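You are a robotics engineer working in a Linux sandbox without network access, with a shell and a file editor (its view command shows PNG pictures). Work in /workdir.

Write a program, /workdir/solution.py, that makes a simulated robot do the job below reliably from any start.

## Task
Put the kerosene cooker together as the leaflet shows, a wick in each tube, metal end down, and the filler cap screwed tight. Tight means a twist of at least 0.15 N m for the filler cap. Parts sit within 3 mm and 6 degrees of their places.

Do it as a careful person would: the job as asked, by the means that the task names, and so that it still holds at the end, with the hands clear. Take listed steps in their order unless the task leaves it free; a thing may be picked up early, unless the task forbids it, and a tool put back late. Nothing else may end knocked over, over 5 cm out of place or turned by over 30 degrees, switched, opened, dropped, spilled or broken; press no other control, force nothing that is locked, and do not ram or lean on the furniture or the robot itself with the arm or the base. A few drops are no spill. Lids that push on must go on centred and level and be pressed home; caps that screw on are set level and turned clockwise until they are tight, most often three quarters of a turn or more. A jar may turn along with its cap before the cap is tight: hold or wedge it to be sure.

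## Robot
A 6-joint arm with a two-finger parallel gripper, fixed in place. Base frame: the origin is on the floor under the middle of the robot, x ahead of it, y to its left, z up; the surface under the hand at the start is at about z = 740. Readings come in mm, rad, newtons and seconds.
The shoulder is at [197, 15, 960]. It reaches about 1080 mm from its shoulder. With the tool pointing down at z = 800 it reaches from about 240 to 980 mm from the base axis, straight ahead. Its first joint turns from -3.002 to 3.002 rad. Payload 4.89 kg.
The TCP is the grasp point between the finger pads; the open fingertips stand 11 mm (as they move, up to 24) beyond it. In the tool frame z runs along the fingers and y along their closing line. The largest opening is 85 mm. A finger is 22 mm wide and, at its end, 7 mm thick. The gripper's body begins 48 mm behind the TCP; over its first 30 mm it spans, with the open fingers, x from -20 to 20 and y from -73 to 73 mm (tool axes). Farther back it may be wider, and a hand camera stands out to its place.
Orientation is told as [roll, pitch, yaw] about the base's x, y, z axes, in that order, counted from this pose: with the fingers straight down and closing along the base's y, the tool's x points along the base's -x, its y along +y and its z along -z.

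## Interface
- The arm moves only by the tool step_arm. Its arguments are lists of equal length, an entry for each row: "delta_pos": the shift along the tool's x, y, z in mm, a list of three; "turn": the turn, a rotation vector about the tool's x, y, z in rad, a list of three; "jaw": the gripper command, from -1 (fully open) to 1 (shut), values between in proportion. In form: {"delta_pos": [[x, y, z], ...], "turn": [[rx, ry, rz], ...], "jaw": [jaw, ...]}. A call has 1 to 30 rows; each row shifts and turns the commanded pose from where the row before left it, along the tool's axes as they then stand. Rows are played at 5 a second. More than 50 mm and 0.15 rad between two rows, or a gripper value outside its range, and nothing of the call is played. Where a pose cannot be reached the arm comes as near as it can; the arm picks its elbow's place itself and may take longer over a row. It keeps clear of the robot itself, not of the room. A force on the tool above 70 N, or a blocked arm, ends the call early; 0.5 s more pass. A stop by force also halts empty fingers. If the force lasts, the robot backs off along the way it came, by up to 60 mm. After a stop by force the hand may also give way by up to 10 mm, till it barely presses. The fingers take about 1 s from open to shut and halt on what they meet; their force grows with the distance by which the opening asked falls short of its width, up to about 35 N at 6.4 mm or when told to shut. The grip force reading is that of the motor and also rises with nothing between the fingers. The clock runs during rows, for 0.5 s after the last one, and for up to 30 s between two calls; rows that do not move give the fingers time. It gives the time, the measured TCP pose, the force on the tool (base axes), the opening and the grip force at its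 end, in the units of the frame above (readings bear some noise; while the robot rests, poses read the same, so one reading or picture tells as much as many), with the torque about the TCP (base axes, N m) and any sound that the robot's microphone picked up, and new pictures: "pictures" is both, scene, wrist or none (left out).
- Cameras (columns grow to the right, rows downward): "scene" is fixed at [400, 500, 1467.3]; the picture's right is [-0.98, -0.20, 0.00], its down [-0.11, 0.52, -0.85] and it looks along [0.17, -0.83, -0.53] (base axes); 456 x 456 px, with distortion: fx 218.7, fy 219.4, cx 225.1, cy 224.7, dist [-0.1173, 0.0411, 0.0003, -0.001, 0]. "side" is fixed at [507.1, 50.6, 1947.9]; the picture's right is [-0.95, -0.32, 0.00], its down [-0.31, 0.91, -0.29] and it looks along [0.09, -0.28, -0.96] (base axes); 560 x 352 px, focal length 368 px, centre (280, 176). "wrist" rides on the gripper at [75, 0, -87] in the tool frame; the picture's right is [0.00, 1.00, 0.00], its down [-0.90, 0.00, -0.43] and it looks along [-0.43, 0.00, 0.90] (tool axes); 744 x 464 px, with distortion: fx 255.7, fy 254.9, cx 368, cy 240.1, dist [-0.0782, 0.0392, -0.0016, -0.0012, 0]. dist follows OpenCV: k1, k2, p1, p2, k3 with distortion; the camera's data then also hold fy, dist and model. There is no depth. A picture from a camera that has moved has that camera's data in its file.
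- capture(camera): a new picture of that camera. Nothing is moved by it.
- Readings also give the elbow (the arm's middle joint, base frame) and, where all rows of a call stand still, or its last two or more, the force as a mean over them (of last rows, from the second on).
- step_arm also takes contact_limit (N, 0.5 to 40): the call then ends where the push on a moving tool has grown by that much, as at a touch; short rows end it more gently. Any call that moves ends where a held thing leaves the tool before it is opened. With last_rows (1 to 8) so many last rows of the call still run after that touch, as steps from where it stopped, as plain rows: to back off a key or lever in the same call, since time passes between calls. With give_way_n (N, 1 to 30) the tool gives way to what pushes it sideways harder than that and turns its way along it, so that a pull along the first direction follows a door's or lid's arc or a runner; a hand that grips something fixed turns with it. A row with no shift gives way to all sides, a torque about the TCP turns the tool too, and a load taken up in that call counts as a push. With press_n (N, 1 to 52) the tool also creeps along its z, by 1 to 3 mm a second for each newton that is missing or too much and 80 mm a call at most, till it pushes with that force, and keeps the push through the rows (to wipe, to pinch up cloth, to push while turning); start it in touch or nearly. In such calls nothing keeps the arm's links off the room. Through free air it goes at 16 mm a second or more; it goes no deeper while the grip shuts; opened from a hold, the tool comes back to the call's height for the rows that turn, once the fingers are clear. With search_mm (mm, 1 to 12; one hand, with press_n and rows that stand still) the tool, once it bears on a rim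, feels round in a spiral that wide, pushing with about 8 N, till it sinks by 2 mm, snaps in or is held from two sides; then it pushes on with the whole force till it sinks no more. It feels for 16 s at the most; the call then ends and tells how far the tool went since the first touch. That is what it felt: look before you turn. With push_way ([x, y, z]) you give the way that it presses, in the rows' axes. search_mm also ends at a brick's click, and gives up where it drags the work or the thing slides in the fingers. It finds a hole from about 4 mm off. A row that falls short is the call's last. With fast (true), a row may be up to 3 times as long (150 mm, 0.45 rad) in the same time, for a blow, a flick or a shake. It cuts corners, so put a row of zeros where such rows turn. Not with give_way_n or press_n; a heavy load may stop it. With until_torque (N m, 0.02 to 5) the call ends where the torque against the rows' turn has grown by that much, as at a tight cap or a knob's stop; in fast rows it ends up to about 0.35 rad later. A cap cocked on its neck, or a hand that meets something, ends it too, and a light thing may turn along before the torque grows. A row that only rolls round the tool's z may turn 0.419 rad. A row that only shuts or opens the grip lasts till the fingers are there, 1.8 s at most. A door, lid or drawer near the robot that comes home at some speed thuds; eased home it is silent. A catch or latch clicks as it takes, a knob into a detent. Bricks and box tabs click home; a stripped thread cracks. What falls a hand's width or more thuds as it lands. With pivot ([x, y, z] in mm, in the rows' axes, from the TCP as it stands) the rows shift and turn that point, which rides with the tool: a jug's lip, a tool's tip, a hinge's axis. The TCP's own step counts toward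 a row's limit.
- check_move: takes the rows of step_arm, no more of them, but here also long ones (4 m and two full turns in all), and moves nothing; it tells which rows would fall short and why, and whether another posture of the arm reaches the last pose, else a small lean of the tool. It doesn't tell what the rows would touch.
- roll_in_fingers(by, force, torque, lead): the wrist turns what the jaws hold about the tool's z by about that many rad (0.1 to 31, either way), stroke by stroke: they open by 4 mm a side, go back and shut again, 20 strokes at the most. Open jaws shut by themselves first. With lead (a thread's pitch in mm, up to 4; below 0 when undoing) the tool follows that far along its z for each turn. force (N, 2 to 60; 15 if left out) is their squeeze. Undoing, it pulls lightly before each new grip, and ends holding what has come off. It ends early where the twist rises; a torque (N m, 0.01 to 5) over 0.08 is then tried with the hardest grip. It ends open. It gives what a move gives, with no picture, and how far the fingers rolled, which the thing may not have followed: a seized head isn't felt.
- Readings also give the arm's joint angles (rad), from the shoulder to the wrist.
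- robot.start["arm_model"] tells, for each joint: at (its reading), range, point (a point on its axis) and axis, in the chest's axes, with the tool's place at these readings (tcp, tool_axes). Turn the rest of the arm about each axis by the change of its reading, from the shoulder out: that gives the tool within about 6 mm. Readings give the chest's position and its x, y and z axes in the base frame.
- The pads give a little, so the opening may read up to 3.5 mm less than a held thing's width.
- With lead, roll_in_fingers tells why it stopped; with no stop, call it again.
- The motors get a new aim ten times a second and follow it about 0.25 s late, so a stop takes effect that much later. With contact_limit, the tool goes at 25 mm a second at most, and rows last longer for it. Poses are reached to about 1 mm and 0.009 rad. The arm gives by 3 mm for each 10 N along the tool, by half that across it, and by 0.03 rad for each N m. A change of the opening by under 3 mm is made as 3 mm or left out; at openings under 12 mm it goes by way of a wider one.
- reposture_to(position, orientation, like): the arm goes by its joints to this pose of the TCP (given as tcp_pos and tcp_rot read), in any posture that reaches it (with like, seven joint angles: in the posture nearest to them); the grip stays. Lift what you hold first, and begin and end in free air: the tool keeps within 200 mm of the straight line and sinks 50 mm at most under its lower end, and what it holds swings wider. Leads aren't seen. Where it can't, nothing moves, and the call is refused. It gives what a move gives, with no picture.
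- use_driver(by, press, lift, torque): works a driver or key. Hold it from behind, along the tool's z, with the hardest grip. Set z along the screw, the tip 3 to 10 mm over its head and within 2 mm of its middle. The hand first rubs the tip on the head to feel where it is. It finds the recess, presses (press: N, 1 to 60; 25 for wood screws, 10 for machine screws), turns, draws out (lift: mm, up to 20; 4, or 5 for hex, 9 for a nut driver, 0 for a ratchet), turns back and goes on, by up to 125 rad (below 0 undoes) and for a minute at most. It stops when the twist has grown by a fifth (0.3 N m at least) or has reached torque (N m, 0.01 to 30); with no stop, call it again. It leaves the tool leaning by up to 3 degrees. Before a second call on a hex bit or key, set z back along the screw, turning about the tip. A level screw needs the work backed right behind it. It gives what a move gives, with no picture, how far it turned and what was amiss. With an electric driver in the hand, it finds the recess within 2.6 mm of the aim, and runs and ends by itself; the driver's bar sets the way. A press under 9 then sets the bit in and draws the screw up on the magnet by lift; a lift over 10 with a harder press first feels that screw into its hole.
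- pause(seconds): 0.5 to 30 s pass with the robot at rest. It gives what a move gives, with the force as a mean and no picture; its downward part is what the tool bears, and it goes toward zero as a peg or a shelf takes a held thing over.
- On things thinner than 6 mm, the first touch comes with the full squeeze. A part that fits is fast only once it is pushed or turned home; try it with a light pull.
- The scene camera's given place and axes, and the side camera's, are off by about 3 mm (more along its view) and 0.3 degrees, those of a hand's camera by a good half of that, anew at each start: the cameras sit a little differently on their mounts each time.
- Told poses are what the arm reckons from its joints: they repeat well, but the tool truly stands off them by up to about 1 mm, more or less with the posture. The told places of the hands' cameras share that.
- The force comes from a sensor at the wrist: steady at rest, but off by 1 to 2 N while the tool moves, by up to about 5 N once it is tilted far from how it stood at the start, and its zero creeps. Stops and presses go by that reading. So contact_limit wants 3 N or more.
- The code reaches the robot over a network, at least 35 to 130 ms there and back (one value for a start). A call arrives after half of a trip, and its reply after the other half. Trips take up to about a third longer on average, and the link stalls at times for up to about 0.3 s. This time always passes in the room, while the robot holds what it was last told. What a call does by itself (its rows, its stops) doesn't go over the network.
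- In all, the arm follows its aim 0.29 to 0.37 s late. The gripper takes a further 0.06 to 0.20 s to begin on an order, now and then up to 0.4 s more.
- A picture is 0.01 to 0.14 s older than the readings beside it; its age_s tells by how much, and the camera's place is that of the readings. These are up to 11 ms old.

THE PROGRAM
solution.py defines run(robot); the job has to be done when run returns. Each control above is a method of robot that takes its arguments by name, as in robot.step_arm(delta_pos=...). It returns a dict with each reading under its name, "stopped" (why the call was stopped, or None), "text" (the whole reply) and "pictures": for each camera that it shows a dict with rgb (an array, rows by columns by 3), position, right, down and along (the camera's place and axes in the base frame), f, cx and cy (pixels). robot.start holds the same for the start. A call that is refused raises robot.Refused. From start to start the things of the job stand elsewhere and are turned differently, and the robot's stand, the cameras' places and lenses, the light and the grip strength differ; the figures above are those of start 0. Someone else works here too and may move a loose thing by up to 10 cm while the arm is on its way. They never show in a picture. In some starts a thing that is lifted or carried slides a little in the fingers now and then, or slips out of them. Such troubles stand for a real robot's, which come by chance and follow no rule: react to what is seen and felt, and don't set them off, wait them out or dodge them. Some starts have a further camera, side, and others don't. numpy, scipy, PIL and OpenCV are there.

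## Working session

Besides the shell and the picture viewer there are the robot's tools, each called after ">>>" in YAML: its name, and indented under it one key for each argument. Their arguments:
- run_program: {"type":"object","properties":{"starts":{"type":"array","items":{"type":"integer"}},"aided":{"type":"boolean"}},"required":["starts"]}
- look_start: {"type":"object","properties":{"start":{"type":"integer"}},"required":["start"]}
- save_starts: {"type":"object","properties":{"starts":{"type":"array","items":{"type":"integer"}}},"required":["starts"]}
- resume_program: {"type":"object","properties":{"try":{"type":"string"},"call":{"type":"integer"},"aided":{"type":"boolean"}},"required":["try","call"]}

Start 0 reads:
time_s: 0.0
tcp_pos: [252.3, -507.1, 1053.8]
tcp_rot: [0.0, 0.0, 0.0]
ft_force: [0.0, 0.0, 0.0]
torque: [0.0, 0.0, 0.0]
grip_width: 85.1
grasp_force: 0.1
joint angles: [-1.457, 0.103, 0.0, 1.693, 1.794, 1.571, -1.459]
elbow: [72.0, -41.9, 1383.0]
chest position: [-0.3, 0.1, 960.0]
chest axes: [[1.0, 0.0, 0.0], [0.0, 1.0, 0.0], [0.0, 0.0, 1.0]]
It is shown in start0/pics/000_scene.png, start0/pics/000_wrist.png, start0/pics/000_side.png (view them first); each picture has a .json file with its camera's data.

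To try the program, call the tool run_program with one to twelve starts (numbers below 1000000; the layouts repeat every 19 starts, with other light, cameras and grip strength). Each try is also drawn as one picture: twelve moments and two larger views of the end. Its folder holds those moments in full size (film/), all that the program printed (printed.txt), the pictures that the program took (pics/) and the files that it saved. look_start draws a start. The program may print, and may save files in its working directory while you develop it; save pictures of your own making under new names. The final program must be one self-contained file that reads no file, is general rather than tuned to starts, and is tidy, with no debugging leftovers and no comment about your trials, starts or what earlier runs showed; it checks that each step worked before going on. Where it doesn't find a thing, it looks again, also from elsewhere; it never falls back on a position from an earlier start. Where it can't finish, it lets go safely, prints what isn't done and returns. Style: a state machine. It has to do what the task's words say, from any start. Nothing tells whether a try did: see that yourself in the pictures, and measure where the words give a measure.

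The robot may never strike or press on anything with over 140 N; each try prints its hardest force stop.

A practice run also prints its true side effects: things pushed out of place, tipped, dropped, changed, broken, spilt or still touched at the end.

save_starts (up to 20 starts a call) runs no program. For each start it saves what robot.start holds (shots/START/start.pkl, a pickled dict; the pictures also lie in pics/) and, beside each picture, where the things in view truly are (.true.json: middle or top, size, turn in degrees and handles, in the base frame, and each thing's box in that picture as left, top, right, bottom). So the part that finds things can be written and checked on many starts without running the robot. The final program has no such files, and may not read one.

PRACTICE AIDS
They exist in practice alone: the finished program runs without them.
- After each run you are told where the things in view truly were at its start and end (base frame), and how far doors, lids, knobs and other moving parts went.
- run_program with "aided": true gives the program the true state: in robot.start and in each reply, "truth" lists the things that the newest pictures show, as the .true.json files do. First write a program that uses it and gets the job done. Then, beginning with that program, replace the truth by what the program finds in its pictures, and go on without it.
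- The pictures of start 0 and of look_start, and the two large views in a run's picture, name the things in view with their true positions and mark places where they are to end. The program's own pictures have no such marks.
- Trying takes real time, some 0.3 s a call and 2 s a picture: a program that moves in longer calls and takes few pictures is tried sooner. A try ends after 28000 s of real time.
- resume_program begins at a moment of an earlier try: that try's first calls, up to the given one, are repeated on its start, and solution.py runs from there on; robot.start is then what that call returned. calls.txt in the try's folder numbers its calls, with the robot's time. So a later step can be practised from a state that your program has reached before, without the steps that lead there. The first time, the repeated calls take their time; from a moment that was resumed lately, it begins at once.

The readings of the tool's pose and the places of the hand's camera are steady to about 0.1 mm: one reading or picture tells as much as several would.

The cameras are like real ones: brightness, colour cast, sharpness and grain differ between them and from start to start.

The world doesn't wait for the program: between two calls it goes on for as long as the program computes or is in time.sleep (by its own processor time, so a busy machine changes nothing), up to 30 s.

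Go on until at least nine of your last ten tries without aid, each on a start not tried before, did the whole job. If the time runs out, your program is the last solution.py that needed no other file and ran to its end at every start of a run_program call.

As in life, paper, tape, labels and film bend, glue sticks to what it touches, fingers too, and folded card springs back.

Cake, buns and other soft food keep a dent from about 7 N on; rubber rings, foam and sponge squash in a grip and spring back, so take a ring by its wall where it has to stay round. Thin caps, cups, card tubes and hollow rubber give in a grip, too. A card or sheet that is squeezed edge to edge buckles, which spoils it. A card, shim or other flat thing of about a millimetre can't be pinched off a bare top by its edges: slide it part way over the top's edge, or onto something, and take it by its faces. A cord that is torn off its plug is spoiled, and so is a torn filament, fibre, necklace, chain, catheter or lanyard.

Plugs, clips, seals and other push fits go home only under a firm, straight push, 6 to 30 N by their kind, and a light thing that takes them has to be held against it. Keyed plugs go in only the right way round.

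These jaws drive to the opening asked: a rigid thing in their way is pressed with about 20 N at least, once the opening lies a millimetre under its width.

```bash
cd /workdir; ls -laR . | head -50; for f in start0/pics/*.json; do echo $f; cat $f; echo; done; nproc; python3 -c "import cv2, scipy, numpy; print(cv2.__version__, scipy.__version__, numpy.__version__)"; pip list 2>/dev/null
```

```text
.:
total 16
drwxr-xr-x  4 agent agent 4096 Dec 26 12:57 .
drwxr-xr-x 22 root  root  4096 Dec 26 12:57 ..
drwxr-xr-x  2 agent agent 4096 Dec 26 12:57 pics
drwxr-xr-x  3 agent agent 4096 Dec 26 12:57 start0

./pics:
total 8
drwxr-xr-x 2 agent agent 4096 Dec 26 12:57 .
drwxr-xr-x 4 agent agent 4096 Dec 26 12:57 ..

./start0:
total 12
drwxr-xr-x 3 agent agent 4096 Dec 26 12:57 .
drwxr-xr-x 4 agent agent 4096 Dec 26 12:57 ..
drwxr-xr-x 2 agent agent 4096 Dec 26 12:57 pics

./start0/pics:
total 1136
drwxr-xr-x 2 agent agent   4096 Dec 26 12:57 .
drwxr-xr-x 3 agent agent   4096 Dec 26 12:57 ..
-rw-r--r-- 1 agent agent    273 Jan  1  1970 000_scene.json
-rw-r--r-- 1 agent agent 348890 Jan  1  1970 000_scene.png
-rw-r--r-- 1 agent agent    196 Jan  1  1970 000_side.json
-rw-r--r-- 1 agent agent 325231 Jan  1  1970 000_side.png
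-rw-r--r-- 1 agent agent    272 Jan  1  1970 000_wrist.json
-rw-r--r-- 1 agent agent 460601 Jan  1  1970 000_wrist.png
start0/pics/000_scene.json
{"position": [400.0, 500.0, 1467.3], "right": [-0.979, -0.204, 0.0], "down": [-0.1076, 0.5164, -0.8496], "along": [0.1733, -0.8317, -0.5275], "f": 218.7, "cx": 225.1, "cy": 224.7, "fy": 219.4, "dist": [-0.1173, 0.0411, 0.0003, -0.001, 0], "model": "radial", "age_s": 0.022}
start0/pics/000_side.json
{"position": [507.1, 50.6, 1947.9], "right": [-0.9472, -0.3207, 0.0], "down": [-0.3068, 0.9064, -0.2904], "along": [0.0931, -0.2751, -0.9569], "f": 368.5, "cx": 280.0, "cy": 176.0, "age_s": 0.039}
start0/pics/000_wrist.json
{"position": [177.9, -506.5, 1140.9], "right": [-0.0009, 1.0, -0.0008], "down": [0.9029, 0.0012, 0.43], "along": [0.43, -0.0003, -0.9029], "f": 255.7, "cx": 368.0, "cy": 240.1, "fy": 254.9, "dist": [-0.0782, 0.0392, -0.0016, -0.0012, 0], "model": "radial", "age_s": 0.027}
2
4.12.0 1.16.1 2.3.5
```

View /workdir/start0/pics/000_scene.png

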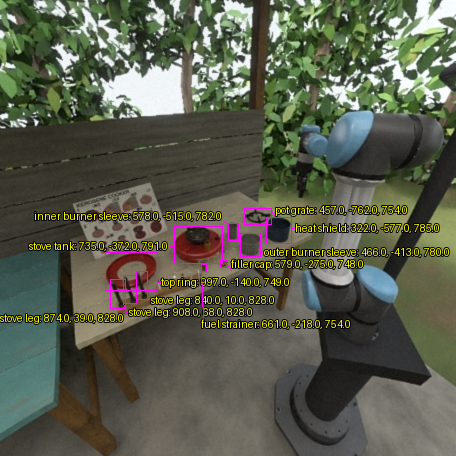

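View /workdir/start0/pics/000_wrist.png

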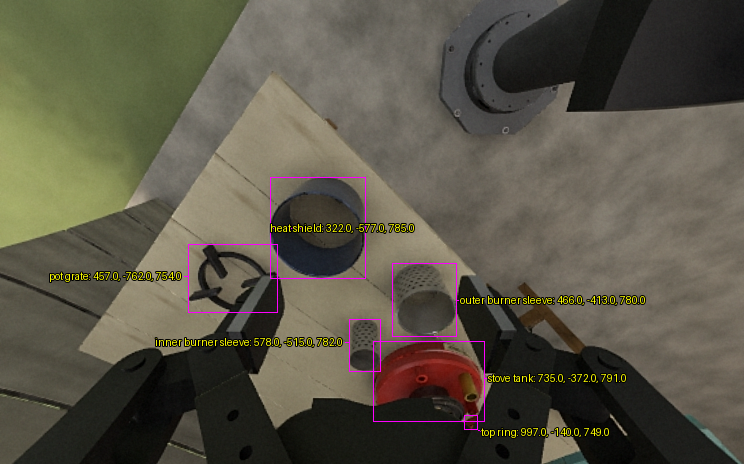

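View /workdir/start0/pics/000_side.png

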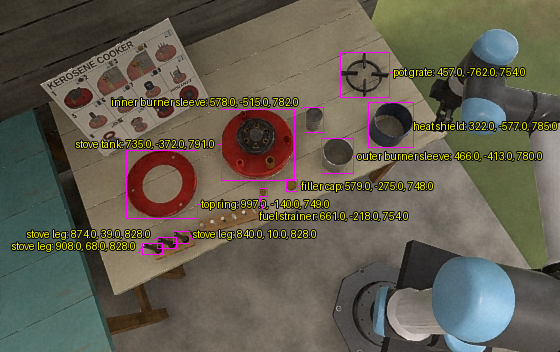

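>>> save_starts:
  starts: [0,1,2,3,4,5,6,7,8,9,10,11,12,13,14,15,16,17,18]

```text
shots/0: start.pkl, pics/000_scene.true.json, pics/000_wrist.true.json, pics/000_side.true.json
shots/1: start.pkl, pics/000_scene.true.json, pics/000_wrist.true.json, pics/000_side.true.json
shots/2: start.pkl, pics/000_scene.true.json, pics/000_wrist.true.json, pics/000_side.true.json
shots/3: start.pkl, pics/000_scene.true.json, pics/000_wrist.true.json, pics/000_side.true.json
shots/4: start.pkl, pics/000_scene.true.json, pics/000_wrist.true.json, pics/000_side.true.json
shots/5: start.pkl, pics/000_scene.true.json, pics/000_wrist.true.json, pics/000_side.true.json
shots/6: start.pkl, pics/000_scene.true.json, pics/000_wrist.true.json, pics/000_side.true.json
shots/7: start.pkl, pics/000_scene.true.json, pics/000_wrist.true.json, pics/000_side.true.json
shots/8: start.pkl, pics/000_scene.true.json, pics/000_wrist.true.json, pics/000_side.true.json
shots/9: start.pkl, pics/000_scene.true.json, pics/000_wrist.true.json, pics/000_side.true.json
shots/10: start.pkl, pics/000_scene.true.json, pics/000_wrist.true.json, pics/000_side.true.json
shots/11: start.pkl, pics/000_scene.true.json, pics/000_wrist.true.json, pics/000_side.true.json
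shots/12: start.pkl, pics/000_scene.true.json, pics/000_wrist.true.json, pics/000_side.true.json
shots/13: start.pkl, pics/000_scene.true.json, pics/000_wrist.true.json, pics/000_side.true.json
shots/14: start.pkl, pics/000_scene.true.json, pics/000_wrist.true.json, pics/000_side.true.json
shots/15: start.pkl, pics/000_scene.true.json, pics/000_wrist.true.json, pics/000_side.true.json
shots/16: start.pkl, pics/000_scene.true.json, pics/000_wrist.true.json, pics/000_side.true.json
shots/17: start.pkl, pics/000_scene.true.json, pics/000_wrist.true.json, pics/000_side.true.json
shots/18: start.pkl, pics/000_scene.true.json, pics/000_wrist.true.json, pics/000_side.true.json
```

>>> look_start:
  start: 1

```text
time_s: 0.0
tcp_pos: [559.4, 29.6, 1081.1]
tcp_rot: [0.0, -0.002, 0.002]
ft_force: [0.0, 0.0, 0.0]
torque: [0.0, 0.0, 0.0]
grip_width: 85.2
grasp_force: 0.0
joint angles: [-0.211, -0.012, 0.0, 1.74, 1.73, 1.571, -0.213]
elbow: [57.0, 8.0, 1385.0]
chest position: [-0.0, -0.1, 960.1]
chest axes: [[1.0, 0.0, 0.0], [0.0, 1.0, 0.0], [0.0, 0.0, 1.0]]
pictures: runs/002_start1/pics/000_scene.png, runs/002_start1/pics/000_wrist.png, runs/002_start1/pics/000_side.png
```

```bash
cd /workdir; ls shots/0 shots/0/pics; cat shots/0/pics/000_side.true.json; echo; python3 -c "
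import pickle
d=pickle.load(open('shots/0/start.pkl','rb'))
for k,v in d.items():
    if k=='pictures':
        for c,p in v.items(): print(c,{a:(b if a!='rgb' else b.shape) for a,b in p.items()})
    else: print(k,v)
"
```

```text
shots/0:
pics
start.pkl

shots/0/pics:
000_scene.json
000_scene.png
000_scene.true.json
000_side.json
000_side.png
000_side.true.json
000_wrist.json
000_wrist.png
000_wrist.true.json
{"time_s": 0.0, "things": [{"name": "stove tank", "centre": [735.0, -372.0, 791.0], "size": [244.0, 244.0, 103.0], "yaw": -133.0, "tilt": 0, "foot_top_z": [740.0, 843.0], "box": [221, 109, 294, 180]}, {"name": "inner burner sleeve", "centre": [578.0, -515.0, 782.0], "size": [56.0, 56.0, 84.0], "yaw": -128.0, "tilt": 0, "foot_top_z": [740.0, 824.0], "box": [305, 107, 323, 132]}, {"name": "outer burner sleeve", "centre": [466.0, -413.0, 780.0], "size": [98.0, 98.0, 80.0], "yaw": -131.0, "tilt": 0, "foot_top_z": [740.0, 820.0], "box": [321, 138, 353, 173]}, {"name": "heat shield", "centre": [322.0, -577.0, 785.0], "size": [128.0, 128.0, 90.0], "yaw": -172.0, "tilt": 0, "foot_top_z": [740.0, 830.0], "box": [368, 102, 413, 147]}, {"name": "stove leg", "centre": [908.0, 68.0, 828.0], "size": [24.0, 24.0, 156.0], "yaw": -140.0, "tilt": 0, "foot_top_z": [750.0, 906.0], "box": [142, 243, 162, 254]}, {"name": "stove leg", "centre": [874.0, 39.0, 828.0], "size": [24.0, 24.0, 156.0], "yaw": -140.0, "tilt": 0, "foot_top_z": [750.0, 906.0], "box": [157, 237, 176, 248]}, {"name": "stove leg", "centre": [840.0, 10.0, 828.0], "size": [24.0, 24.0, 156.0], "yaw": -140.0, "tilt": 0, "foot_top_z": [750.0, 906.0], "box": [173, 231, 189, 243]}, {"name": "top ring", "centre": [997.0, -140.0, 749.0], "size": [235.0, 235.0, 18.0], "yaw": -58.0, "tilt": 0, "foot_top_z": [740.0, 758.0], "box":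 [126, 150, 197, 218]}, {"name": "pot grate", "centre": [457.0, -762.0, 754.0], "size": [176.0, 176.0, 29.0], "yaw": 16.0, "tilt": 0, "foot_top_z": [740.0, 769.0], "box": [340, 52, 389, 97]}, {"name": "fuel strainer", "centre": [661.0, -218.0, 754.0], "size": [26.0, 26.0, 29.0], "yaw": 153.0, "tilt": 0, "foot_top_z": [740.0, 769.0], "box": [259, 188, 267, 196]}, {"name": "filler cap", "centre": [579.0, -275.0, 748.0], "size": [35.0, 35.0, 17.0], "yaw": -91.0, "tilt": 0, "foot_top_z": [740.0, 757.0], "box": [286, 179, 297, 191]}]}
stopped None
text time_s: 0.0
tcp_pos: [252.3, -507.1, 1053.8]
tcp_rot: [0.0, 0.0, 0.0]
ft_force: [0.0, 0.0, 0.0]
torque: [0.0, 0.0, 0.0]
grip_width: 85.1
grasp_force: 0.1
joint angles: [-1.457, 0.103, 0.0, 1.693, 1.794, 1.571, -1.459]
elbow: [72.0, -41.9, 1383.0]
chest position: [-0.3, 0.1, 960.0]
chest axes: [[1.0, 0.0, 0.0], [0.0, 1.0, 0.0], [0.0, 0.0, 1.0]]
time_s 0.0
tcp_pos [252.3, -507.1, 1053.8]
tcp_rot [0.0, 0.0, 0.0]
ft_force [0.0, 0.0, 0.0]
torque [0.0, 0.0, 0.0]
grip_width 85.1
grasp_force 0.1
joint angles [-1.457, 0.103, 0.0, 1.693, 1.794, 1.571, -1.459]
elbow [72.0, -41.9, 1383.0]
chest position [-0.3, 0.1, 960.0]
chest axes [[1.0, 0.0, 0.0], [0.0, 1.0, 0.0], [0.0, 0.0, 1.0]]
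scene {'position': array([ 400. ,  500. , 1467.3]), 'right': array([-0.979, -0.204,  0.   ]), 'down': array([-0.1076,  0.5164, -0.8496]), 'along': array([ 0.1733, -0.8317, -0.5275]), 'f': 218.7, 'cx': 225.1, 'cy': 224.7, 'fy': 219.4, 'dist': array([-0.1173,  0.0411,  0.0003, -0.001 ,  0.    ]), 'model': 'radial', 'age_s': 0.022, 'rgb': (456, 456, 3)}
wrist {'position': array([ 177.9, -506.5, 1140.9]), 'right': array([-9.e-04,  1.e+00, -8.e-04]), 'down': array([0.9029, 0.0012, 0.43  ]), 'along': array([ 4.300e-01, -3.000e-04, -9.029e-01]), 'f': 255.7, 'cx': 368.0, 'cy': 240.1, 'fy': 254.9, 'dist': array([-0.0782,  0.0392, -0.0016, -0.0012,  0.    ]), 'model': 'radial', 'age_s': 0.027, 'rgb': (464, 744, 3)}
side {'position': array([ 507.1,   50.6, 1947.9]), 'right': array([-0.9472, -0.3207,  0.    ]), 'down': array([-0.3068,  0.9064, -0.2904]), 'along': array([ 0.0931, -0.2751, -0.9569]), 'f': 368.5, 'cx': 280.0, 'cy': 176.0, 'age_s': 0.039, 'rgb': (352, 560, 3)}
arm_model {'at': [-1.45822, 0.10228, 0.0, 1.69245, 1.7949, 1.5708, -1.45857], 'range': [[-2.96706, 2.96706], [-1.65806, 1.95477], [0.0, 0.0], [0.03491, 2.86234], [-1.15192, 4.76475], [-2.96706, 2.96706], [-3.05433, 3.05433]], 'point': [[60.0, 0.0, 0.0], [197.1, 15.5, 0.0], [197.1, 15.5, 0.0], [71.8, -42.4, 422.8], [114.8, -422.2, 335.7], [241.0, -407.9, 335.7], [252.2, -507.2, 235.7]], 'axis': [[0.0, 0.0, 1.0], [0.9937, 0.1124, 0.0], [0.0, 0.0, 0.0], [0.9937, 0.1124, 0.0], [-0.9937, -0.1124, 0.0], [-0.1124, 0.9937, -0.0001], [0.0001, -0.0001, -1.0]], 'slides': [False, False, False, False, False, False, False], 'tcp': [252.3, -507.3, 93.7], 'tool_axes': [[-1.0, -0.0003, -0.0001], [-0.0003, 1.0, -0.0001], [0.0001, -0.0001, -1.0]]}
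```

View /workdir/runs/002_start1/pics/000_wrist.png

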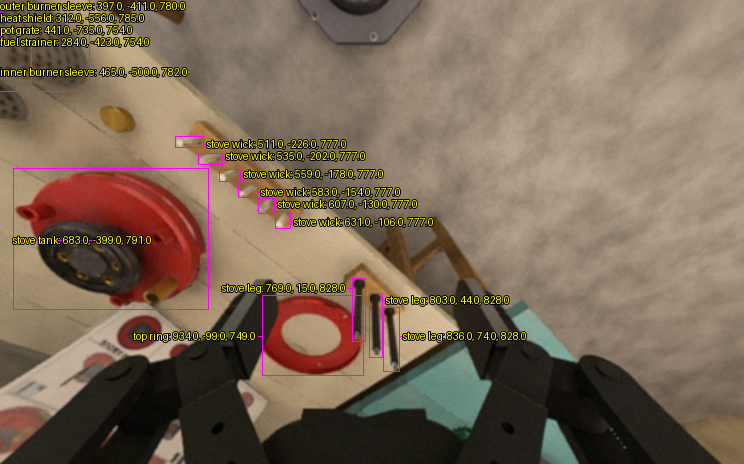

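View /workdir/runs/002_start1/pics/000_side.png

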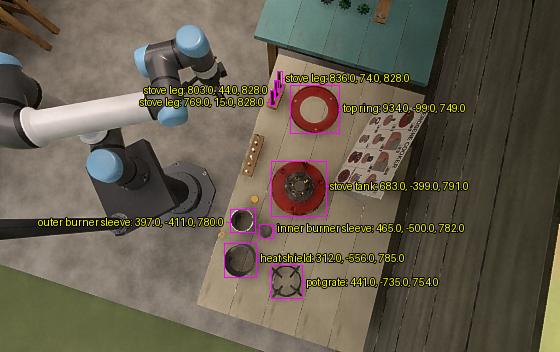

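```bash
cd /workdir; cat > survey.py <<'E'
import pickle, json, glob, numpy as np, cv2
for s in range(19):
    d=pickle.load(open(f'shots/{s}/start.pkl','rb'))
    print('=====',s,d['tcp_pos'],d['tcp_rot'],list(d['pictures']),d['joint angles'] if 'joint angles' in d else d['text'].split('joint angles: ')[1].split('\n')[0], np.round(d['arm_model']['point'][1],0), d['text'].split('chest position: ')[1].split('\n')[0])
    for c,p in d['pictures'].items(): print('   ',c,np.round(p['position']),p['rgb'].shape,p['f'],p.get('dist'))
    seen={}
    for f in glob.glob(f'shots/{s}/pics/*.true.json'):
        for t in json.load(open(f))['things']:
            seen[(t['name'],tuple(t['centre']))]=t
    for k in sorted(seen):
        t=seen[k]; print('  ',t['name'],t['centre'],t['size'],t['yaw'],t['tilt'],t['foot_top_z'],{a:b for a,b in t.items() if a not in('name','centre','size','yaw','tilt','foot_top_z','box')})
E
python3 survey.py > survey.txt; head -150 survey.txt
```

```text
===== 0 [252.3, -507.1, 1053.8] [0.0, 0.0, 0.0] ['scene', 'wrist', 'side'] [-1.457, 0.103, 0.0, 1.693, 1.794, 1.571, -1.459] [197.  16.   0.] [-0.3, 0.1, 960.0]
    scene [ 400.  500. 1467.] (456, 456, 3) 218.7 [-0.1173  0.0411  0.0003 -0.001   0.    ]
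    wrist [ 178. -506. 1141.] (464, 744, 3) 255.7 [-0.0782  0.0392 -0.0016 -0.0012  0.    ]
    side [ 507.   51. 1948.] (352, 560, 3) 368.5 None
   filler cap [579.0, -275.0, 748.0] [35.0, 35.0, 17.0] -91.0 0 [740.0, 757.0] {}
   fuel strainer [661.0, -218.0, 754.0] [26.0, 26.0, 29.0] 153.0 0 [740.0, 769.0] {}
   heat shield [322.0, -577.0, 785.0] [128.0, 128.0, 90.0] -172.0 0 [740.0, 830.0] {}
   inner burner sleeve [578.0, -515.0, 782.0] [56.0, 56.0, 84.0] -128.0 0 [740.0, 824.0] {}
   outer burner sleeve [466.0, -413.0, 780.0] [98.0, 98.0, 80.0] -131.0 0 [740.0, 820.0] {}
   pot grate [457.0, -762.0, 754.0] [176.0, 176.0, 29.0] 16.0 0 [740.0, 769.0] {}
   stove leg [840.0, 10.0, 828.0] [24.0, 24.0, 156.0] -140.0 0 [750.0, 906.0] {}
   stove leg [874.0, 39.0, 828.0] [24.0, 24.0, 156.0] -140.0 0 [750.0, 906.0] {}
   stove leg [908.0, 68.0, 828.0] [24.0, 24.0, 156.0] -140.0 0 [750.0, 906.0] {}
   stove tank [735.0, -372.0, 791.0] [244.0, 244.0, 103.0] -133.0 0 [740.0, 843.0] {}
   top ring [997.0, -140.0, 749.0] [235.0, 235.0, 18.0] -58.0 0 [740.0, 758.0] {}
===== 1 [559.4, 29.6, 1081.1] [0.0, -0.002, 0.002] ['scene', 'wrist', 'side'] [-0.211, -0.012, 0.0, 1.74, 1.73, 1.571, -0.213] [ 89. 135.   0.] [-0.0, -0.1, 960.1]
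    scene [ 400. -500. 1467.] (456, 456, 3) 184.9 [-0.1173  0.0411  0.0003 -0.001   0.    ]
    wrist [ 483.   30. 1168.] (464, 744, 3) 255.7 [-0.0782  0.0392 -0.0016 -0.0012  0.    ]
    side [ 551. -468. 2007.] (352, 560, 3) 273.4 None
   fuel strainer [284.0, -423.0, 754.0] [26.0, 26.0, 29.0] 46.0 0 [740.0, 769.0] {}
   heat shield [312.0, -556.0, 785.0] [128.0, 128.0, 90.0] 68.0 0 [740.0, 830.0] {}
   inner burner sleeve [465.0, -500.0, 782.0] [56.0, 56.0, 84.0] -110.0 0 [740.0, 824.0] {}
   outer burner sleeve [397.0, -411.0, 780.0] [98.0, 98.0, 80.0] -134.0 0 [740.0, 820.0] {}
   pot grate [441.0, -735.0, 754.0] [176.0, 176.0, 29.0] -70.0 0 [740.0, 769.0] {}
   stove leg [769.0, 15.0, 828.0] [24.0, 24.0, 156.0] -139.0 0 [750.0, 906.0] {}
   stove leg [803.0, 44.0, 828.0] [24.0, 24.0, 156.0] -139.0 0 [750.0, 906.0] {}
   stove leg [836.0, 74.0, 828.0] [24.0, 24.0, 156.0] -139.0 0 [750.0, 906.0] {}
   stove tank [683.0, -399.0, 791.0] [244.0, 244.0, 103.0] 136.0 0 [740.0, 843.0] {}
   stove wick [511.0, -226.0, 777.0] [10.0, 10.0, 62.0] -135.0 0 [746.0, 808.0] {}
   stove wick [535.0, -202.0, 777.0] [10.0, 10.0, 62.0] -135.0 0 [746.0, 808.0] {}
   stove wick [559.0, -178.0, 777.0] [10.0, 10.0, 62.0] -135.0 0 [746.0, 808.0] {}
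   stove wick [583.0, -154.0, 777.0] [10.0, 10.0, 62.0] -135.0 0 [746.0, 808.0] {}
   stove wick [607.0, -130.0, 777.0] [10.0, 10.0, 62.0] -135.0 0 [746.0, 808.0] {}
   stove wick [631.0, -106.0, 777.0] [10.0, 10.0, 62.0] -135.0 0 [746.0, 808.0] {}
   top ring [934.0, -99.0, 749.0] [235.0, 235.0, 18.0] 36.0 0 [740.0, 758.0] {}
===== 2 [473.8, -291.3, 1010.4] [0.0, 0.0, 0.0] ['scene', 'wrist', 'side'] [-0.881, 0.044, 0.0, 1.871, 1.915, 1.571, -0.881] [166.  88.   0.] [-0.0, -0.3, 960.0]
    scene [ 400.  650. 1467.] (456, 456, 3) 209.9 [-0.1173  0.0411  0.0003 -0.001   0.    ]
    wrist [ 400. -290. 1098.] (464, 744, 3) 255.7 [-0.0782  0.0392 -0.0016 -0.0012  0.    ]
    side [ 585.  188. 2206.] (352, 560, 3) 462.4 None
   filler cap [634.0, -225.0, 748.0] [35.0, 35.0, 17.0] -15.0 0 [740.0, 757.0] {}
   fuel strainer [582.0, -272.0, 754.0] [26.0, 26.0, 29.0] -93.0 0 [740.0, 769.0] {}
   heat shield [340.0, -562.0, 785.0] [128.0, 128.0, 90.0] -15.0 0 [740.0, 830.0] {}
   inner burner sleeve [721.0, -555.0, 782.0] [56.0, 56.0, 84.0] 45.0 0 [740.0, 824.0] {}
   outer burner sleeve [496.0, -416.0, 780.0] [98.0, 98.0, 80.0] 1.0 0 [740.0, 820.0] {}
   pot grate [604.0, -661.0, 754.0] [176.0, 176.0, 29.0] 127.0 0 [740.0, 769.0] {}
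   stove leg [907.0, 74.0, 828.0] [24.0, 24.0, 156.0] -143.0 0 [750.0, 906.0] {}
   stove leg [943.0, 102.0, 828.0] [24.0, 24.0, 156.0] -143.0 0 [750.0, 906.0] {}
   stove leg [979.0, 129.0, 828.0] [24.0, 24.0, 156.0] -143.0 0 [750.0, 906.0] {}
   stove tank [777.0, -333.0, 791.0] [244.0, 244.0, 103.0] -141.0 0 [740.0, 843.0] {}
   stove wick [715.0, -148.0, 777.0] [10.0, 10.0, 62.0] -133.0 0 [746.0, 808.0] {}
   stove wick [738.0, -123.0, 777.0] [10.0, 10.0, 62.0] -133.0 0 [746.0, 808.0] {}
   top ring [993.0, -111.0, 749.0] [235.0, 235.0, 18.0] -136.0 0 [740.0, 758.0] {}
   wick holder [773.0, -86.0, 753.0] [200.0, 45.0, 26.0] -133.0 0 [740.0, 766.0] {}
===== 3 [468.4, -174.5, 1007.5] [-0.002, 0.0, 0.0] ['scene', 'wrist', 'side'] [-0.71, -0.106, 0.0, 2.025, 1.918, 1.571, -0.71] [150. 105.   0.] [0.0, 0.1, 960.0]
    scene [ 400.  650. 1467.] (456, 456, 3) 220.0 [-0.1173  0.0411  0.0003 -0.001   0.    ]
    wrist [ 394. -176. 1095.] (464, 744, 3) 255.7 [-0.0782  0.0392 -0.0016 -0.0012  0.    ]
    side [ 268.  -35. 2297.] (352, 560, 3) 439.3 None
   filler cap [878.0, -181.0, 748.0] [35.0, 35.0, 17.0] 106.0 0 [740.0, 757.0] {}
   fuel strainer [551.0, -386.0, 754.0] [26.0, 26.0, 29.0] 146.0 0 [740.0, 769.0] {}
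   heat shield [257.0, -437.0, 785.0] [128.0, 128.0, 90.0] -135.0 0 [740.0, 830.0] {}
   inner burner sleeve [609.0, -421.0, 782.0] [56.0, 56.0, 84.0] 33.0 0 [740.0, 824.0] {}
   outer burner sleeve [433.0, -298.0, 780.0] [98.0, 98.0, 80.0] -139.0 0 [740.0, 820.0] {}
   pot grate [452.0, -555.0, 754.0] [176.0, 176.0, 29.0] -6.0 0 [740.0, 769.0] {}
   stove leg [792.0, 166.0, 828.0] [24.0, 24.0, 156.0] -147.0 0 [750.0, 906.0] {}
   stove leg [830.0, 191.0, 828.0] [24.0, 24.0, 156.0] -147.0 0 [750.0, 906.0] {}
   stove leg [867.0, 215.0, 828.0] [24.0, 24.0, 156.0] -147.0 0 [750.0, 906.0] {}
   stove tank [679.0, -219.0, 791.0] [244.0, 244.0, 103.0] -137.0 0 [740.0, 843.0] {}
   stove wick [544.0, -58.0, 777.0] [10.0, 10.0, 62.0] -144.0 0 [746.0, 808.0] {}
   stove wick [572.0, -38.0, 777.0] [10.0, 10.0, 62.0] -144.0 0 [746.0, 808.0] {}
   stove wick [600.0, -19.0, 777.0] [10.0, 10.0, 62.0] -144.0 0 [746.0, 808.0] {}
   stove wick [655.0, 21.0, 777.0] [10.0, 10.0, 62.0] -144.0 0 [746.0, 808.0] {}
   stove wick [683.0, 41.0, 777.0] [10.0, 10.0, 62.0] -144.0 0 [746.0, 808.0] {}
   top ring [945.0, 27.0, 749.0] [235.0, 235.0, 18.0] 48.0 0 [740.0, 758.0] {}
===== 4 [547.8, -118.7, 1089.0] [0.0, 0.0, 0.0] ['scene', 'wrist', 'side'] [-0.508, -0.01, 0.0, 1.719, 1.709, 1.571, -0.508] [127. 120.   0.] [-0.0, -0.1, 960.0]
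    scene [ 400.  500. 1307.] (456, 456, 3) 237.6 [-0.1173  0.0411  0.0003 -0.001   0.    ]
    wrist [ 472. -119. 1176.] (464, 744, 3) 255.7 [-0.0782  0.0392 -0.0016 -0.0012  0.    ]
    side [ 397. -338. 1949.] (352, 560, 3) 309.1 None
   fuel strainer [599.0, -137.0, 754.0] [26.0, 26.0, 29.0] 26.0 0 [740.0, 769.0] {}
   heat shield [425.0, -482.0, 785.0] [128.0, 128.0, 90.0] 81.0 0 [740.0, 830.0] {}
   inner burner sleeve [553.0, -206.0, 782.0] [56.0, 56.0, 84.0] -46.0 0 [740.0, 824.0] {}
   outer burner sleeve [485.0, -305.0, 780.0] [98.0, 98.0, 80.0] -126.0 0 [740.0, 820.0] {}
   pot grate [595.0, -622.0, 754.0] [176.0, 176.0, 29.0] -152.0 0 [740.0, 769.0] {}
   stove leg [936.0, 133.0, 828.0] [24.0, 24.0, 156.0] -150.0 0 [750.0, 906.0] {}
   stove leg [975.0, 156.0, 828.0] [24.0, 24.0, 156.0] -150.0 0 [750.0, 906.0] {}
   stove leg [1014.0, 178.0, 828.0] [24.0, 24.0, 156.0] -150.0 0 [750.0, 906.0] {}
   stove tank [782.0, -273.0, 791.0] [244.0, 244.0, 103.0] -152.0 0 [740.0, 843.0] {}
   stove wick [759.0, -19.0, 777.0] [10.0, 10.0, 62.0] -128.0 0 [746.0, 808.0] {}
   stove wick [781.0, 8.0, 777.0] [10.0, 10.0, 62.0] -128.0 0 [746.0, 808.0] {}
   stove wick [802.0, 34.0, 777.0] [10.0, 10.0, 62.0] -128.0 0 [746.0, 808.0] {}
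   stove wick [823.0, 61.0, 777.0] [10.0, 10.0, 62.0] -128.0 0 [746.0, 808.0] {}
   stove wick [844.0, 88.0, 777.0] [10.0, 10.0, 62.0] -128.0 0 [746.0, 808.0] {}
   stove wick [865.0, 114.0, 777.0] [10.0, 10.0, 62.0] -128.0 0 [746.0, 808.0] {}
   top ring [1062.0, -37.0, 749.0] [235.0, 235.0, 18.0] -129.0 0 [740.0, 758.0] {}
===== 5 [513.8, -21.6, 1015.5] [0.0, 0.0, 0.0] ['scene', 'wrist', 'side'] [-0.347, -0.087, 0.0, 1.984, 1.897, 1.571, -0.347] [107. 130.   0.] [-0.1, 0.1, 959.9]
    scene [ 400. -650. 1467.] (456, 456, 3) 208.8 [-0.1173  0.0411  0.0003 -0.001   0.    ]
    wrist [ 440.  -23. 1103.] (464, 744, 3) 255.7 [-0.0782  0.0392 -0.0016 -0.0012  0.    ]
    side [ 454.  123. 1972.] (352, 560, 3) 368.2 None
   fuel strainer [618.0, -61.0, 754.0] [26.0, 26.0, 29.0] -74.0 0 [740.0, 769.0] {}
   heat shield [324.0, -411.0, 785.0] [128.0, 128.0, 90.0] 173.0 0 [740.0, 830.0] {}
   inner burner sleeve [603.0, -395.0, 782.0] [56.0, 56.0, 84.0] -91.0 0 [740.0, 824.0] {}
   outer burner sleeve [425.0, -183.0, 780.0] [98.0, 98.0, 80.0] -94.0 0 [740.0, 820.0] {}
   pot grate [501.0, -560.0, 754.0] [176.0, 176.0, 29.0] -73.0 0 [740.0, 769.0] {}
   stove leg [851.0, 225.0, 828.0] [24.0, 24.0, 156.0] -150.0 0 [750.0, 906.0] {}
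   stove leg [890.0, 247.0, 828.0] [24.0, 24.0, 156.0] -150.0 0 [750.0, 906.0] {}
   stove leg [929.0, 269.0, 828.0] [24.0, 24.0, 156.0] -150.0 0 [750.0, 906.0] {}
   stove tank [710.0, -202.0, 791.0] [244.0, 244.0, 103.0] -139.0 0 [740.0, 843.0] {}
   stove wick [655.0, -18.0, 777.0] [10.0, 10.0, 62.0] -132.0 0 [746.0, 808.0] {}
   stove wick [677.0, 7.0, 777.0] [10.0, 10.0, 62.0] -132.0 0 [746.0, 808.0] {}
   stove wick [700.0, 32.0, 777.0] [10.0, 10.0, 62.0] -132.0 0 [746.0, 808.0] {}
   stove wick [723.0, 57.0, 777.0] [10.0, 10.0, 62.0] -132.0 0 [746.0, 808.0] {}
   stove wick [746.0, 82.0, 777.0] [10.0, 10.0, 62.0] -132.0 0 [746.0, 808.0] {}
   stove wick [769.0, 107.0, 777.0] [10.0, 10.0, 62.0] -132.0 0 [746.0, 808.0] {}
   top ring [957.0, 18.0, 749.0] [235.0, 235.0, 18.0] -52.0 0 [740.0, 758.0] {}
===== 6 [465.8, 286.2, 1026.5] [0.0, 0.0, 0.0] ['scene', 'wrist', 'side'] [0.342, 0.009, 0.0, 1.864, 1.873, 1.571, 0.342] [ 14. 130.   0.] [0.1, 0.0, 960.0]
    scene [ 400. -650. 1307.] (456, 456, 3) 184.9 [-0.1173  0.0411  0.0003 -0.001   0.    ]
    wrist [ 390.  286. 1114.] (464, 744, 3) 255.7 [-0.0782  0.0392 -0.0016 -0.0012  0.    ]
    side [ 449.  440. 2271.] (352, 560, 3) 483.6 None
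   filler cap [395.0, -266.0, 748.0] [35.0, 35.0, 17.0] 81.0 0 [740.0, 757.0] {}
   fuel strainer [610.0, -109.0, 754.0] [26.0, 26.0, 29.0] 13.0 0 [740.0, 769.0] {}
   heat shield [370.0, -401.0, 785.0] [128.0, 128.0, 90.0] -141.0 0 [740.0, 830.0] {}
   inner burner sleeve [672.0, -398.0, 782.0] [56.0, 56.0, 84.0] -110.0 0 [740.0, 824.0] {}
   outer burner sleeve [513.0, -251.0, 780.0] [98.0, 98.0, 80.0] -135.0 0 [740.0, 820.0] {}
   pot grate [546.0, -551.0, 754.0] [176.0, 176.0, 29.0] 178.0 0 [740.0, 769.0] {}
   stove leg [897.0, 214.0, 828.0] [24.0, 24.0, 156.0] -136.0 0 [750.0, 906.0] {}
   stove leg [930.0, 245.0, 828.0] [24.0, 24.0, 156.0] -136.0 0 [750.0, 906.0] {}
   stove leg [962.0, 277.0, 828.0] [24.0, 24.0, 156.0] -136.0 0 [750.0, 906.0] {}
   stove tank [780.0, -209.0, 791.0] [244.0, 244.0, 103.0] 48.0 0 [740.0, 843.0] {}
   stove wick [661.0, -15.0, 777.0] [10.0, 10.0, 62.0] -132.0 0 [746.0, 808.0] {}
   stove wick [683.0, 10.0, 777.0] [10.0, 10.0, 62.0] -132.0 0 [746.0, 808.0] {}
   stove wick [775.0, 111.0, 777.0] [10.0, 10.0, 62.0] -132.0 0 [746.0, 808.0] {}
   top ring [992.0, 7.0, 749.0] [235.0, 235.0, 18.0] -114.0 0 [740.0, 758.0] {}
   wick holder [718.0, 48.0, 753.0] [200.0, 45.0, 26.0] -132.0 0 [740.0, 766.0] {}
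===== 7 [523.6, 353.6, 1047.0] [0.0, 0.002, 0.0] ['scene', 'wrist', 'side'] [0.419, 0.202, 0.0, 1.593, 1.794, 1.571, 0.421] [  4. 126.   0.] [-0.1, -0.1, 960.1]
    scene [ 400. -650. 1307.] (456, 456, 3) 184.9 [-0.1173  0.0411  0.0003 -0.001   0.    ]
    wrist [ 450.  354. 1134.] (464, 744, 3) 255.7 [-0.0782  0.0392 -0.0016 -0.0012  0.    ]
    side [ 207. -276. 1895.] (352, 560, 3) 282.8 None
   filler cap [588.0, -215.0, 748.0] [35.0, 35.0, 17.0] -144.0 0 [740.0, 757.0] {}
   fuel strainer [619.0, -138.0, 754.0] [26.0, 26.0, 29.0] 1.0 0 [740.0, 769.0] {}
   heat shield [294.0, -510.0, 785.0] [128.0, 128.0, 90.0] -105.0 0 [740.0, 830.0] {}
   inner burner sleeve [607.0, -332.0, 782.0] [56.0, 56.0, 84.0] 159.0 0 [740.0, 824.0] {}
   outer burner sleeve [453.0, -264.0, 780.0] [98.0, 98.0, 80.0] -48.0 0 [740.0, 820.0] {}
   pot grate [706.0, -500.0, 754.0] [176.0, 176.0, 29.0] 98.0 0 [740.0, 769.0] {}
   stove leg [852.0, 148.0, 828.0] [24.0, 24.0, 156.0] -151.0 0 [750.0, 906.0] {}
   stove leg [891.0, 170.0, 828.0] [24.0, 24.0, 156.0] -151.0 0 [750.0, 906.0] {}
   stove leg [930.0, 192.0, 828.0] [24.0, 24.0, 156.0] -151.0 0 [750.0, 906.0] {}
   stove tank [803.0, -184.0, 791.0] [244.0, 244.0, 103.0] 47.0 0 [740.0, 843.0] {}
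   stove wick [646.0, -22.0, 777.0] [10.0, 10.0, 62.0] -137.0 0 [746.0, 808.0] {}
   stove wick [671.0, 1.0, 777.0] [10.0, 10.0, 62.0] -137.0 0 [746.0, 808.0] {}
   stove wick [696.0, 24.0, 777.0] [10.0, 10.0, 62.0] -137.0 0 [746.0, 808.0] {}
   stove wick [721.0, 47.0, 777.0] [10.0, 10.0, 62.0] -137.0 0 [746.0, 808.0] {}
```

```bash
cd /workdir; grep -E "=====|scene|side|tank|top ring|grate" survey.txt | cut -c1-150 | sed -n 45,200p; python3 - <<'E'
import pickle, cv2, numpy as np
ims=[]
for s in range(19):
    d=pickle.load(open(f'shots/{s}/start.pkl','rb'))
    im=d['pictures']['side']['rgb'][:,:,::-1].copy() if 'side' in d['pictures'] else np.zeros((352,560,3),np.uint8)
    cv2.putText(im,str(s),(5,25),0,1,(0,255,255),2); ims.append(im)
ims.append(np.zeros_like(ims[0]))
cv2.imwrite('pics/side_a.png',np.vstack([np.hstack(ims[i:i+3]) for i in (0,3,6)]))
cv2.imwrite('pics/side_b.png',np.vstack([np.hstack(ims[i:i+3]) for i in (9,12,15)]))
E
```

```text
    side [ 207. -276. 1895.] (352, 560, 3) 282.8 None
   pot grate [706.0, -500.0, 754.0] [176.0, 176.0, 29.0] 98.0 0 [740.0, 769.0] {}
   stove tank [803.0, -184.0, 791.0] [244.0, 244.0, 103.0] 47.0 0 [740.0, 843.0] {}
   top ring [1048.0, -12.0, 749.0] [235.0, 235.0, 18.0] -142.0 0 [740.0, 758.0] {}
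===== 8 [460.5, -190.5, 1035.4] [-0.002, 0.002, 0.0] ['scene', 'wrist', 'side'] [-0.75, -0.131, 0.0, 1.969, 1.84, 1.573, -0.75] [154. 101.   0.] [-0.1
    scene [ 400. -650. 1307.] (456, 456, 3) 209.6 [-0.1173  0.0411  0.0003 -0.001   0.    ]
    side [ 541.   10. 2019.] (352, 560, 3) 443.4 None
   pot grate [612.0, -626.0, 754.0] [176.0, 176.0, 29.0] -4.0 0 [740.0, 769.0] {}
   stove tank [839.0, -223.0, 791.0] [244.0, 244.0, 103.0] 148.0 0 [740.0, 843.0] {}
   top ring [1077.0, 12.0, 749.0] [235.0, 235.0, 18.0] 166.0 0 [740.0, 758.0] {}
===== 9 [613.0, -54.1, 1053.2] [0.0, 0.0, 0.0] ['scene', 'wrist', 'side'] [-0.34, 0.134, 0.0, 1.658, 1.792, 1.571, -0.34] [106. 130.   0.] [-0.1, -0.0
    scene [ 400.  650. 1467.] (456, 456, 3) 234.7 [-0.1173  0.0411  0.0003 -0.001   0.    ]
    side [1069. -537. 2204.] (352, 560, 3) 482.0 None
   pot grate [605.0, -662.0, 754.0] [176.0, 176.0, 29.0] 38.0 0 [740.0, 769.0] {}
   stove tank [669.0, -283.0, 791.0] [244.0, 244.0, 103.0] -132.0 0 [740.0, 843.0] {}
   top ring [912.0, -103.0, 749.0] [235.0, 235.0, 18.0] -36.0 0 [740.0, 758.0] {}
===== 10 [234.2, -381.7, 1078.3] [0.002, 0.0, 0.0] ['scene', 'wrist', 'side'] [-1.468, -0.215, 0.0, 1.925, 1.71, 1.571, -1.468] [197.  14.   0.] [-0.2
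    scene [ 400. -650. 1467.] (456, 456, 3) 188.6 [-0.1173  0.0411  0.0003 -0.001   0.    ]
    side [ 530. -223. 1952.] (352, 560, 3) 393.4 None
   pot grate [518.0, -684.0, 754.0] [176.0, 176.0, 29.0] -102.0 0 [740.0, 769.0] {}
   stove tank [767.0, -388.0, 791.0] [244.0, 244.0, 103.0] -129.0 0 [740.0, 843.0] {}
   top ring [998.0, -126.0, 749.0] [235.0, 235.0, 18.0] -44.0 0 [740.0, 758.0] {}
===== 11 [457.6, 286.0, 1113.2] [0.0, -0.002, 0.0] ['scene', 'wrist', 'side'] [0.347, -0.047, 0.0, 1.695, 1.649, 1.571, 0.347] [ 13. 130.   0.] [-0.1,
    scene [ 400. -650. 1467.] (456, 456, 3) 184.9 [-0.1173  0.0411  0.0003 -0.001   0.    ]
    side [ 408.  159. 1987.] (352, 560, 3) 446.9 None
   pot grate [551.0, -588.0, 754.0] [176.0, 176.0, 29.0] 11.0 0 [740.0, 769.0] {}
   stove tank [733.0, -176.0, 791.0] [244.0, 244.0, 103.0] 124.0 0 [740.0, 843.0] {}
   top ring [965.0, 31.0, 749.0] [235.0, 235.0, 18.0] -66.0 0 [740.0, 758.0] {}
===== 12 [511.4, -101.6, 1060.8] [-0.002, -0.002, 0.002] ['scene', 'wrist', 'side'] [-0.515, -0.098, 0.0, 1.876, 1.78, 1.571, -0.515] [128. 120.   0.]
    scene [  50.  650. 1307.] (456, 456, 3) 195.5 [-0.1173  0.0411  0.0003 -0.001   0.    ]
    side [ 529.  -98. 2007.] (352, 560, 3) 371.1 None
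   pot grate [498.0, -655.0, 754.0] [176.0, 176.0, 29.0] -61.0 0 [740.0, 769.0] {}
   stove tank [753.0, -292.0, 791.0] [244.0, 244.0, 103.0] 137.0 0 [740.0, 843.0] {}
   top ring [970.0, -60.0, 749.0] [235.0, 235.0, 18.0] -131.0 0 [740.0, 758.0] {}
===== 13 [527.8, 128.7, 1089.6] [0.0, -0.002, 0.0] ['scene', 'wrist', 'side'] [-0.012, -0.052, 0.0, 1.758, 1.707, 1.571, -0.012] [ 62. 138.   0.] [-0.
    scene [ 400. -650. 1467.] (456, 456, 3) 185.4 [-0.1173  0.0411  0.0003 -0.001   0.    ]
    side [ 498.  -44. 1988.] (352, 560, 3) 466.9 None
   pot grate [665.0, -687.0, 754.0] [176.0, 176.0, 29.0] -102.0 0 [740.0, 769.0] {}
   stove tank [804.0, -291.0, 791.0] [244.0, 244.0, 103.0] -130.0 0 [740.0, 843.0] {}
   top ring [1050.0, -112.0, 749.0] [235.0, 235.0, 18.0] -54.0 0 [740.0, 758.0] {}
===== 14 [452.7, -4.0, 1007.9] [-0.002, 0.002, 0.0] ['scene', 'wrist', 'side'] [-0.356, -0.244, 0.0, 2.131, 1.887, 1.573, -0.356] [108. 129.   0.] [-0
    scene [ 400. -650. 1307.] (456, 456, 3) 202.9 [-0.1173  0.0411  0.0003 -0.001   0.    ]
    side [ 644.  344. 2223.] (352, 560, 3) 410.4 None
   pot grate [672.0, -571.0, 754.0] [176.0, 176.0, 29.0] -1.0 0 [740.0, 769.0] {}
   stove tank [694.0, -201.0, 791.0] [244.0, 244.0, 103.0] -133.0 0 [740.0, 843.0] {}
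   top ring [946.0, 26.0, 749.0] [235.0, 235.0, 18.0] -118.0 0 [740.0, 758.0] {}
===== 15 [573.3, 84.4, 1009.8] [0.0, 0.0, -0.002] ['scene', 'wrist', 'side'] [-0.098, 0.079, 0.0, 1.834, 1.913, 1.571, -0.096] [ 73. 137.   0.] [0.2, 
    scene [ 220. -650. 1307.] (456, 456, 3) 225.3 [-0.1173  0.0411  0.0003 -0.001   0.    ]
    side [ 452.   55. 2280.] (352, 560, 3) 483.6 None
   pot grate [693.0, -606.0, 754.0] [176.0, 176.0, 29.0] -85.0 0 [740.0, 769.0] {}
   stove tank [728.0, -234.0, 791.0] [244.0, 244.0, 103.0] -135.0 0 [740.0, 843.0] {}
   top ring [940.0, -21.0, 749.0] [235.0, 235.0, 18.0] -115.0 0 [740.0, 758.0] {}
===== 16 [558.4, 48.1, 1017.3] [0.0, 0.0, 0.0] ['scene', 'wrist', 'side'] [-0.175, 0.026, 0.0, 1.871, 1.897, 1.571, -0.175] [ 84. 136.   0.] [-0.1, -0
    scene [  50. -500. 1467.] (456, 456, 3) 211.8 [-0.1173  0.0411  0.0003 -0.001   0.    ]
    side [ 356. -170. 1978.] (352, 560, 3) 348.8 None
   pot grate [613.0, -738.0, 754.0] [176.0, 176.0, 29.0] 11.0 0 [740.0, 769.0] {}
   stove tank [836.0, -297.0, 791.0] [244.0, 244.0, 103.0] 124.0 0 [740.0, 843.0] {}
   top ring [1076.0, -50.0, 749.0] [235.0, 235.0, 18.0] -48.0 0 [740.0, 758.0] {}
===== 17 [458.2, 249.3, 1044.0] [0.0, 0.0, 0.0] ['scene', 'wrist', 'side'] [0.271, -0.07, 0.0, 1.892, 1.824, 1.571, 0.271] [ 23. 133.   0.] [-0.1, -0.
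    scene [ 400. -500. 1467.] (456, 456, 3) 184.2 [-0.1173  0.0411  0.0003 -0.001   0.    ]
    side [ 646. -197. 1967.] (352, 560, 3) 269.2 None
   pot grate [556.0, -637.0, 754.0] [176.0, 176.0, 29.0] 152.0 0 [740.0, 769.0] {}
   stove tank [622.0, -260.0, 791.0] [244.0, 244.0, 103.0] -132.0 0 [740.0, 843.0] {}
   top ring [850.0, -59.0, 749.0] [235.0, 235.0, 18.0] -124.0 0 [740.0, 758.0] {}
===== 18 [461.2, -289.1, 1104.3] [-0.002, -0.002, 0.0] ['scene', 'wrist', 'side'] [-0.899, -0.035, 0.0, 1.703, 1.672, 1.571, -0.899] [168.  86.   0.] 
    scene [ 400.  650. 1307.] (456, 456, 3) 214.2 [-0.1173  0.0411  0.0003 -0.001   0.    ]
    side [ 436. -115. 1920.] (352, 560, 3) 417.2 None
   pot grate [665.0, -584.0, 754.0] [176.0, 176.0, 29.0] -172.0 0 [740.0, 769.0] {}
   stove tank [772.0, -267.0, 791.0] [244.0, 244.0, 103.0] -32.0 0 [740.0, 843.0] {}
   top ring [1033.0, -15.0, 749.0] [235.0, 235.0, 18.0] 122.0 0 [740.0, 758.0] {}
```

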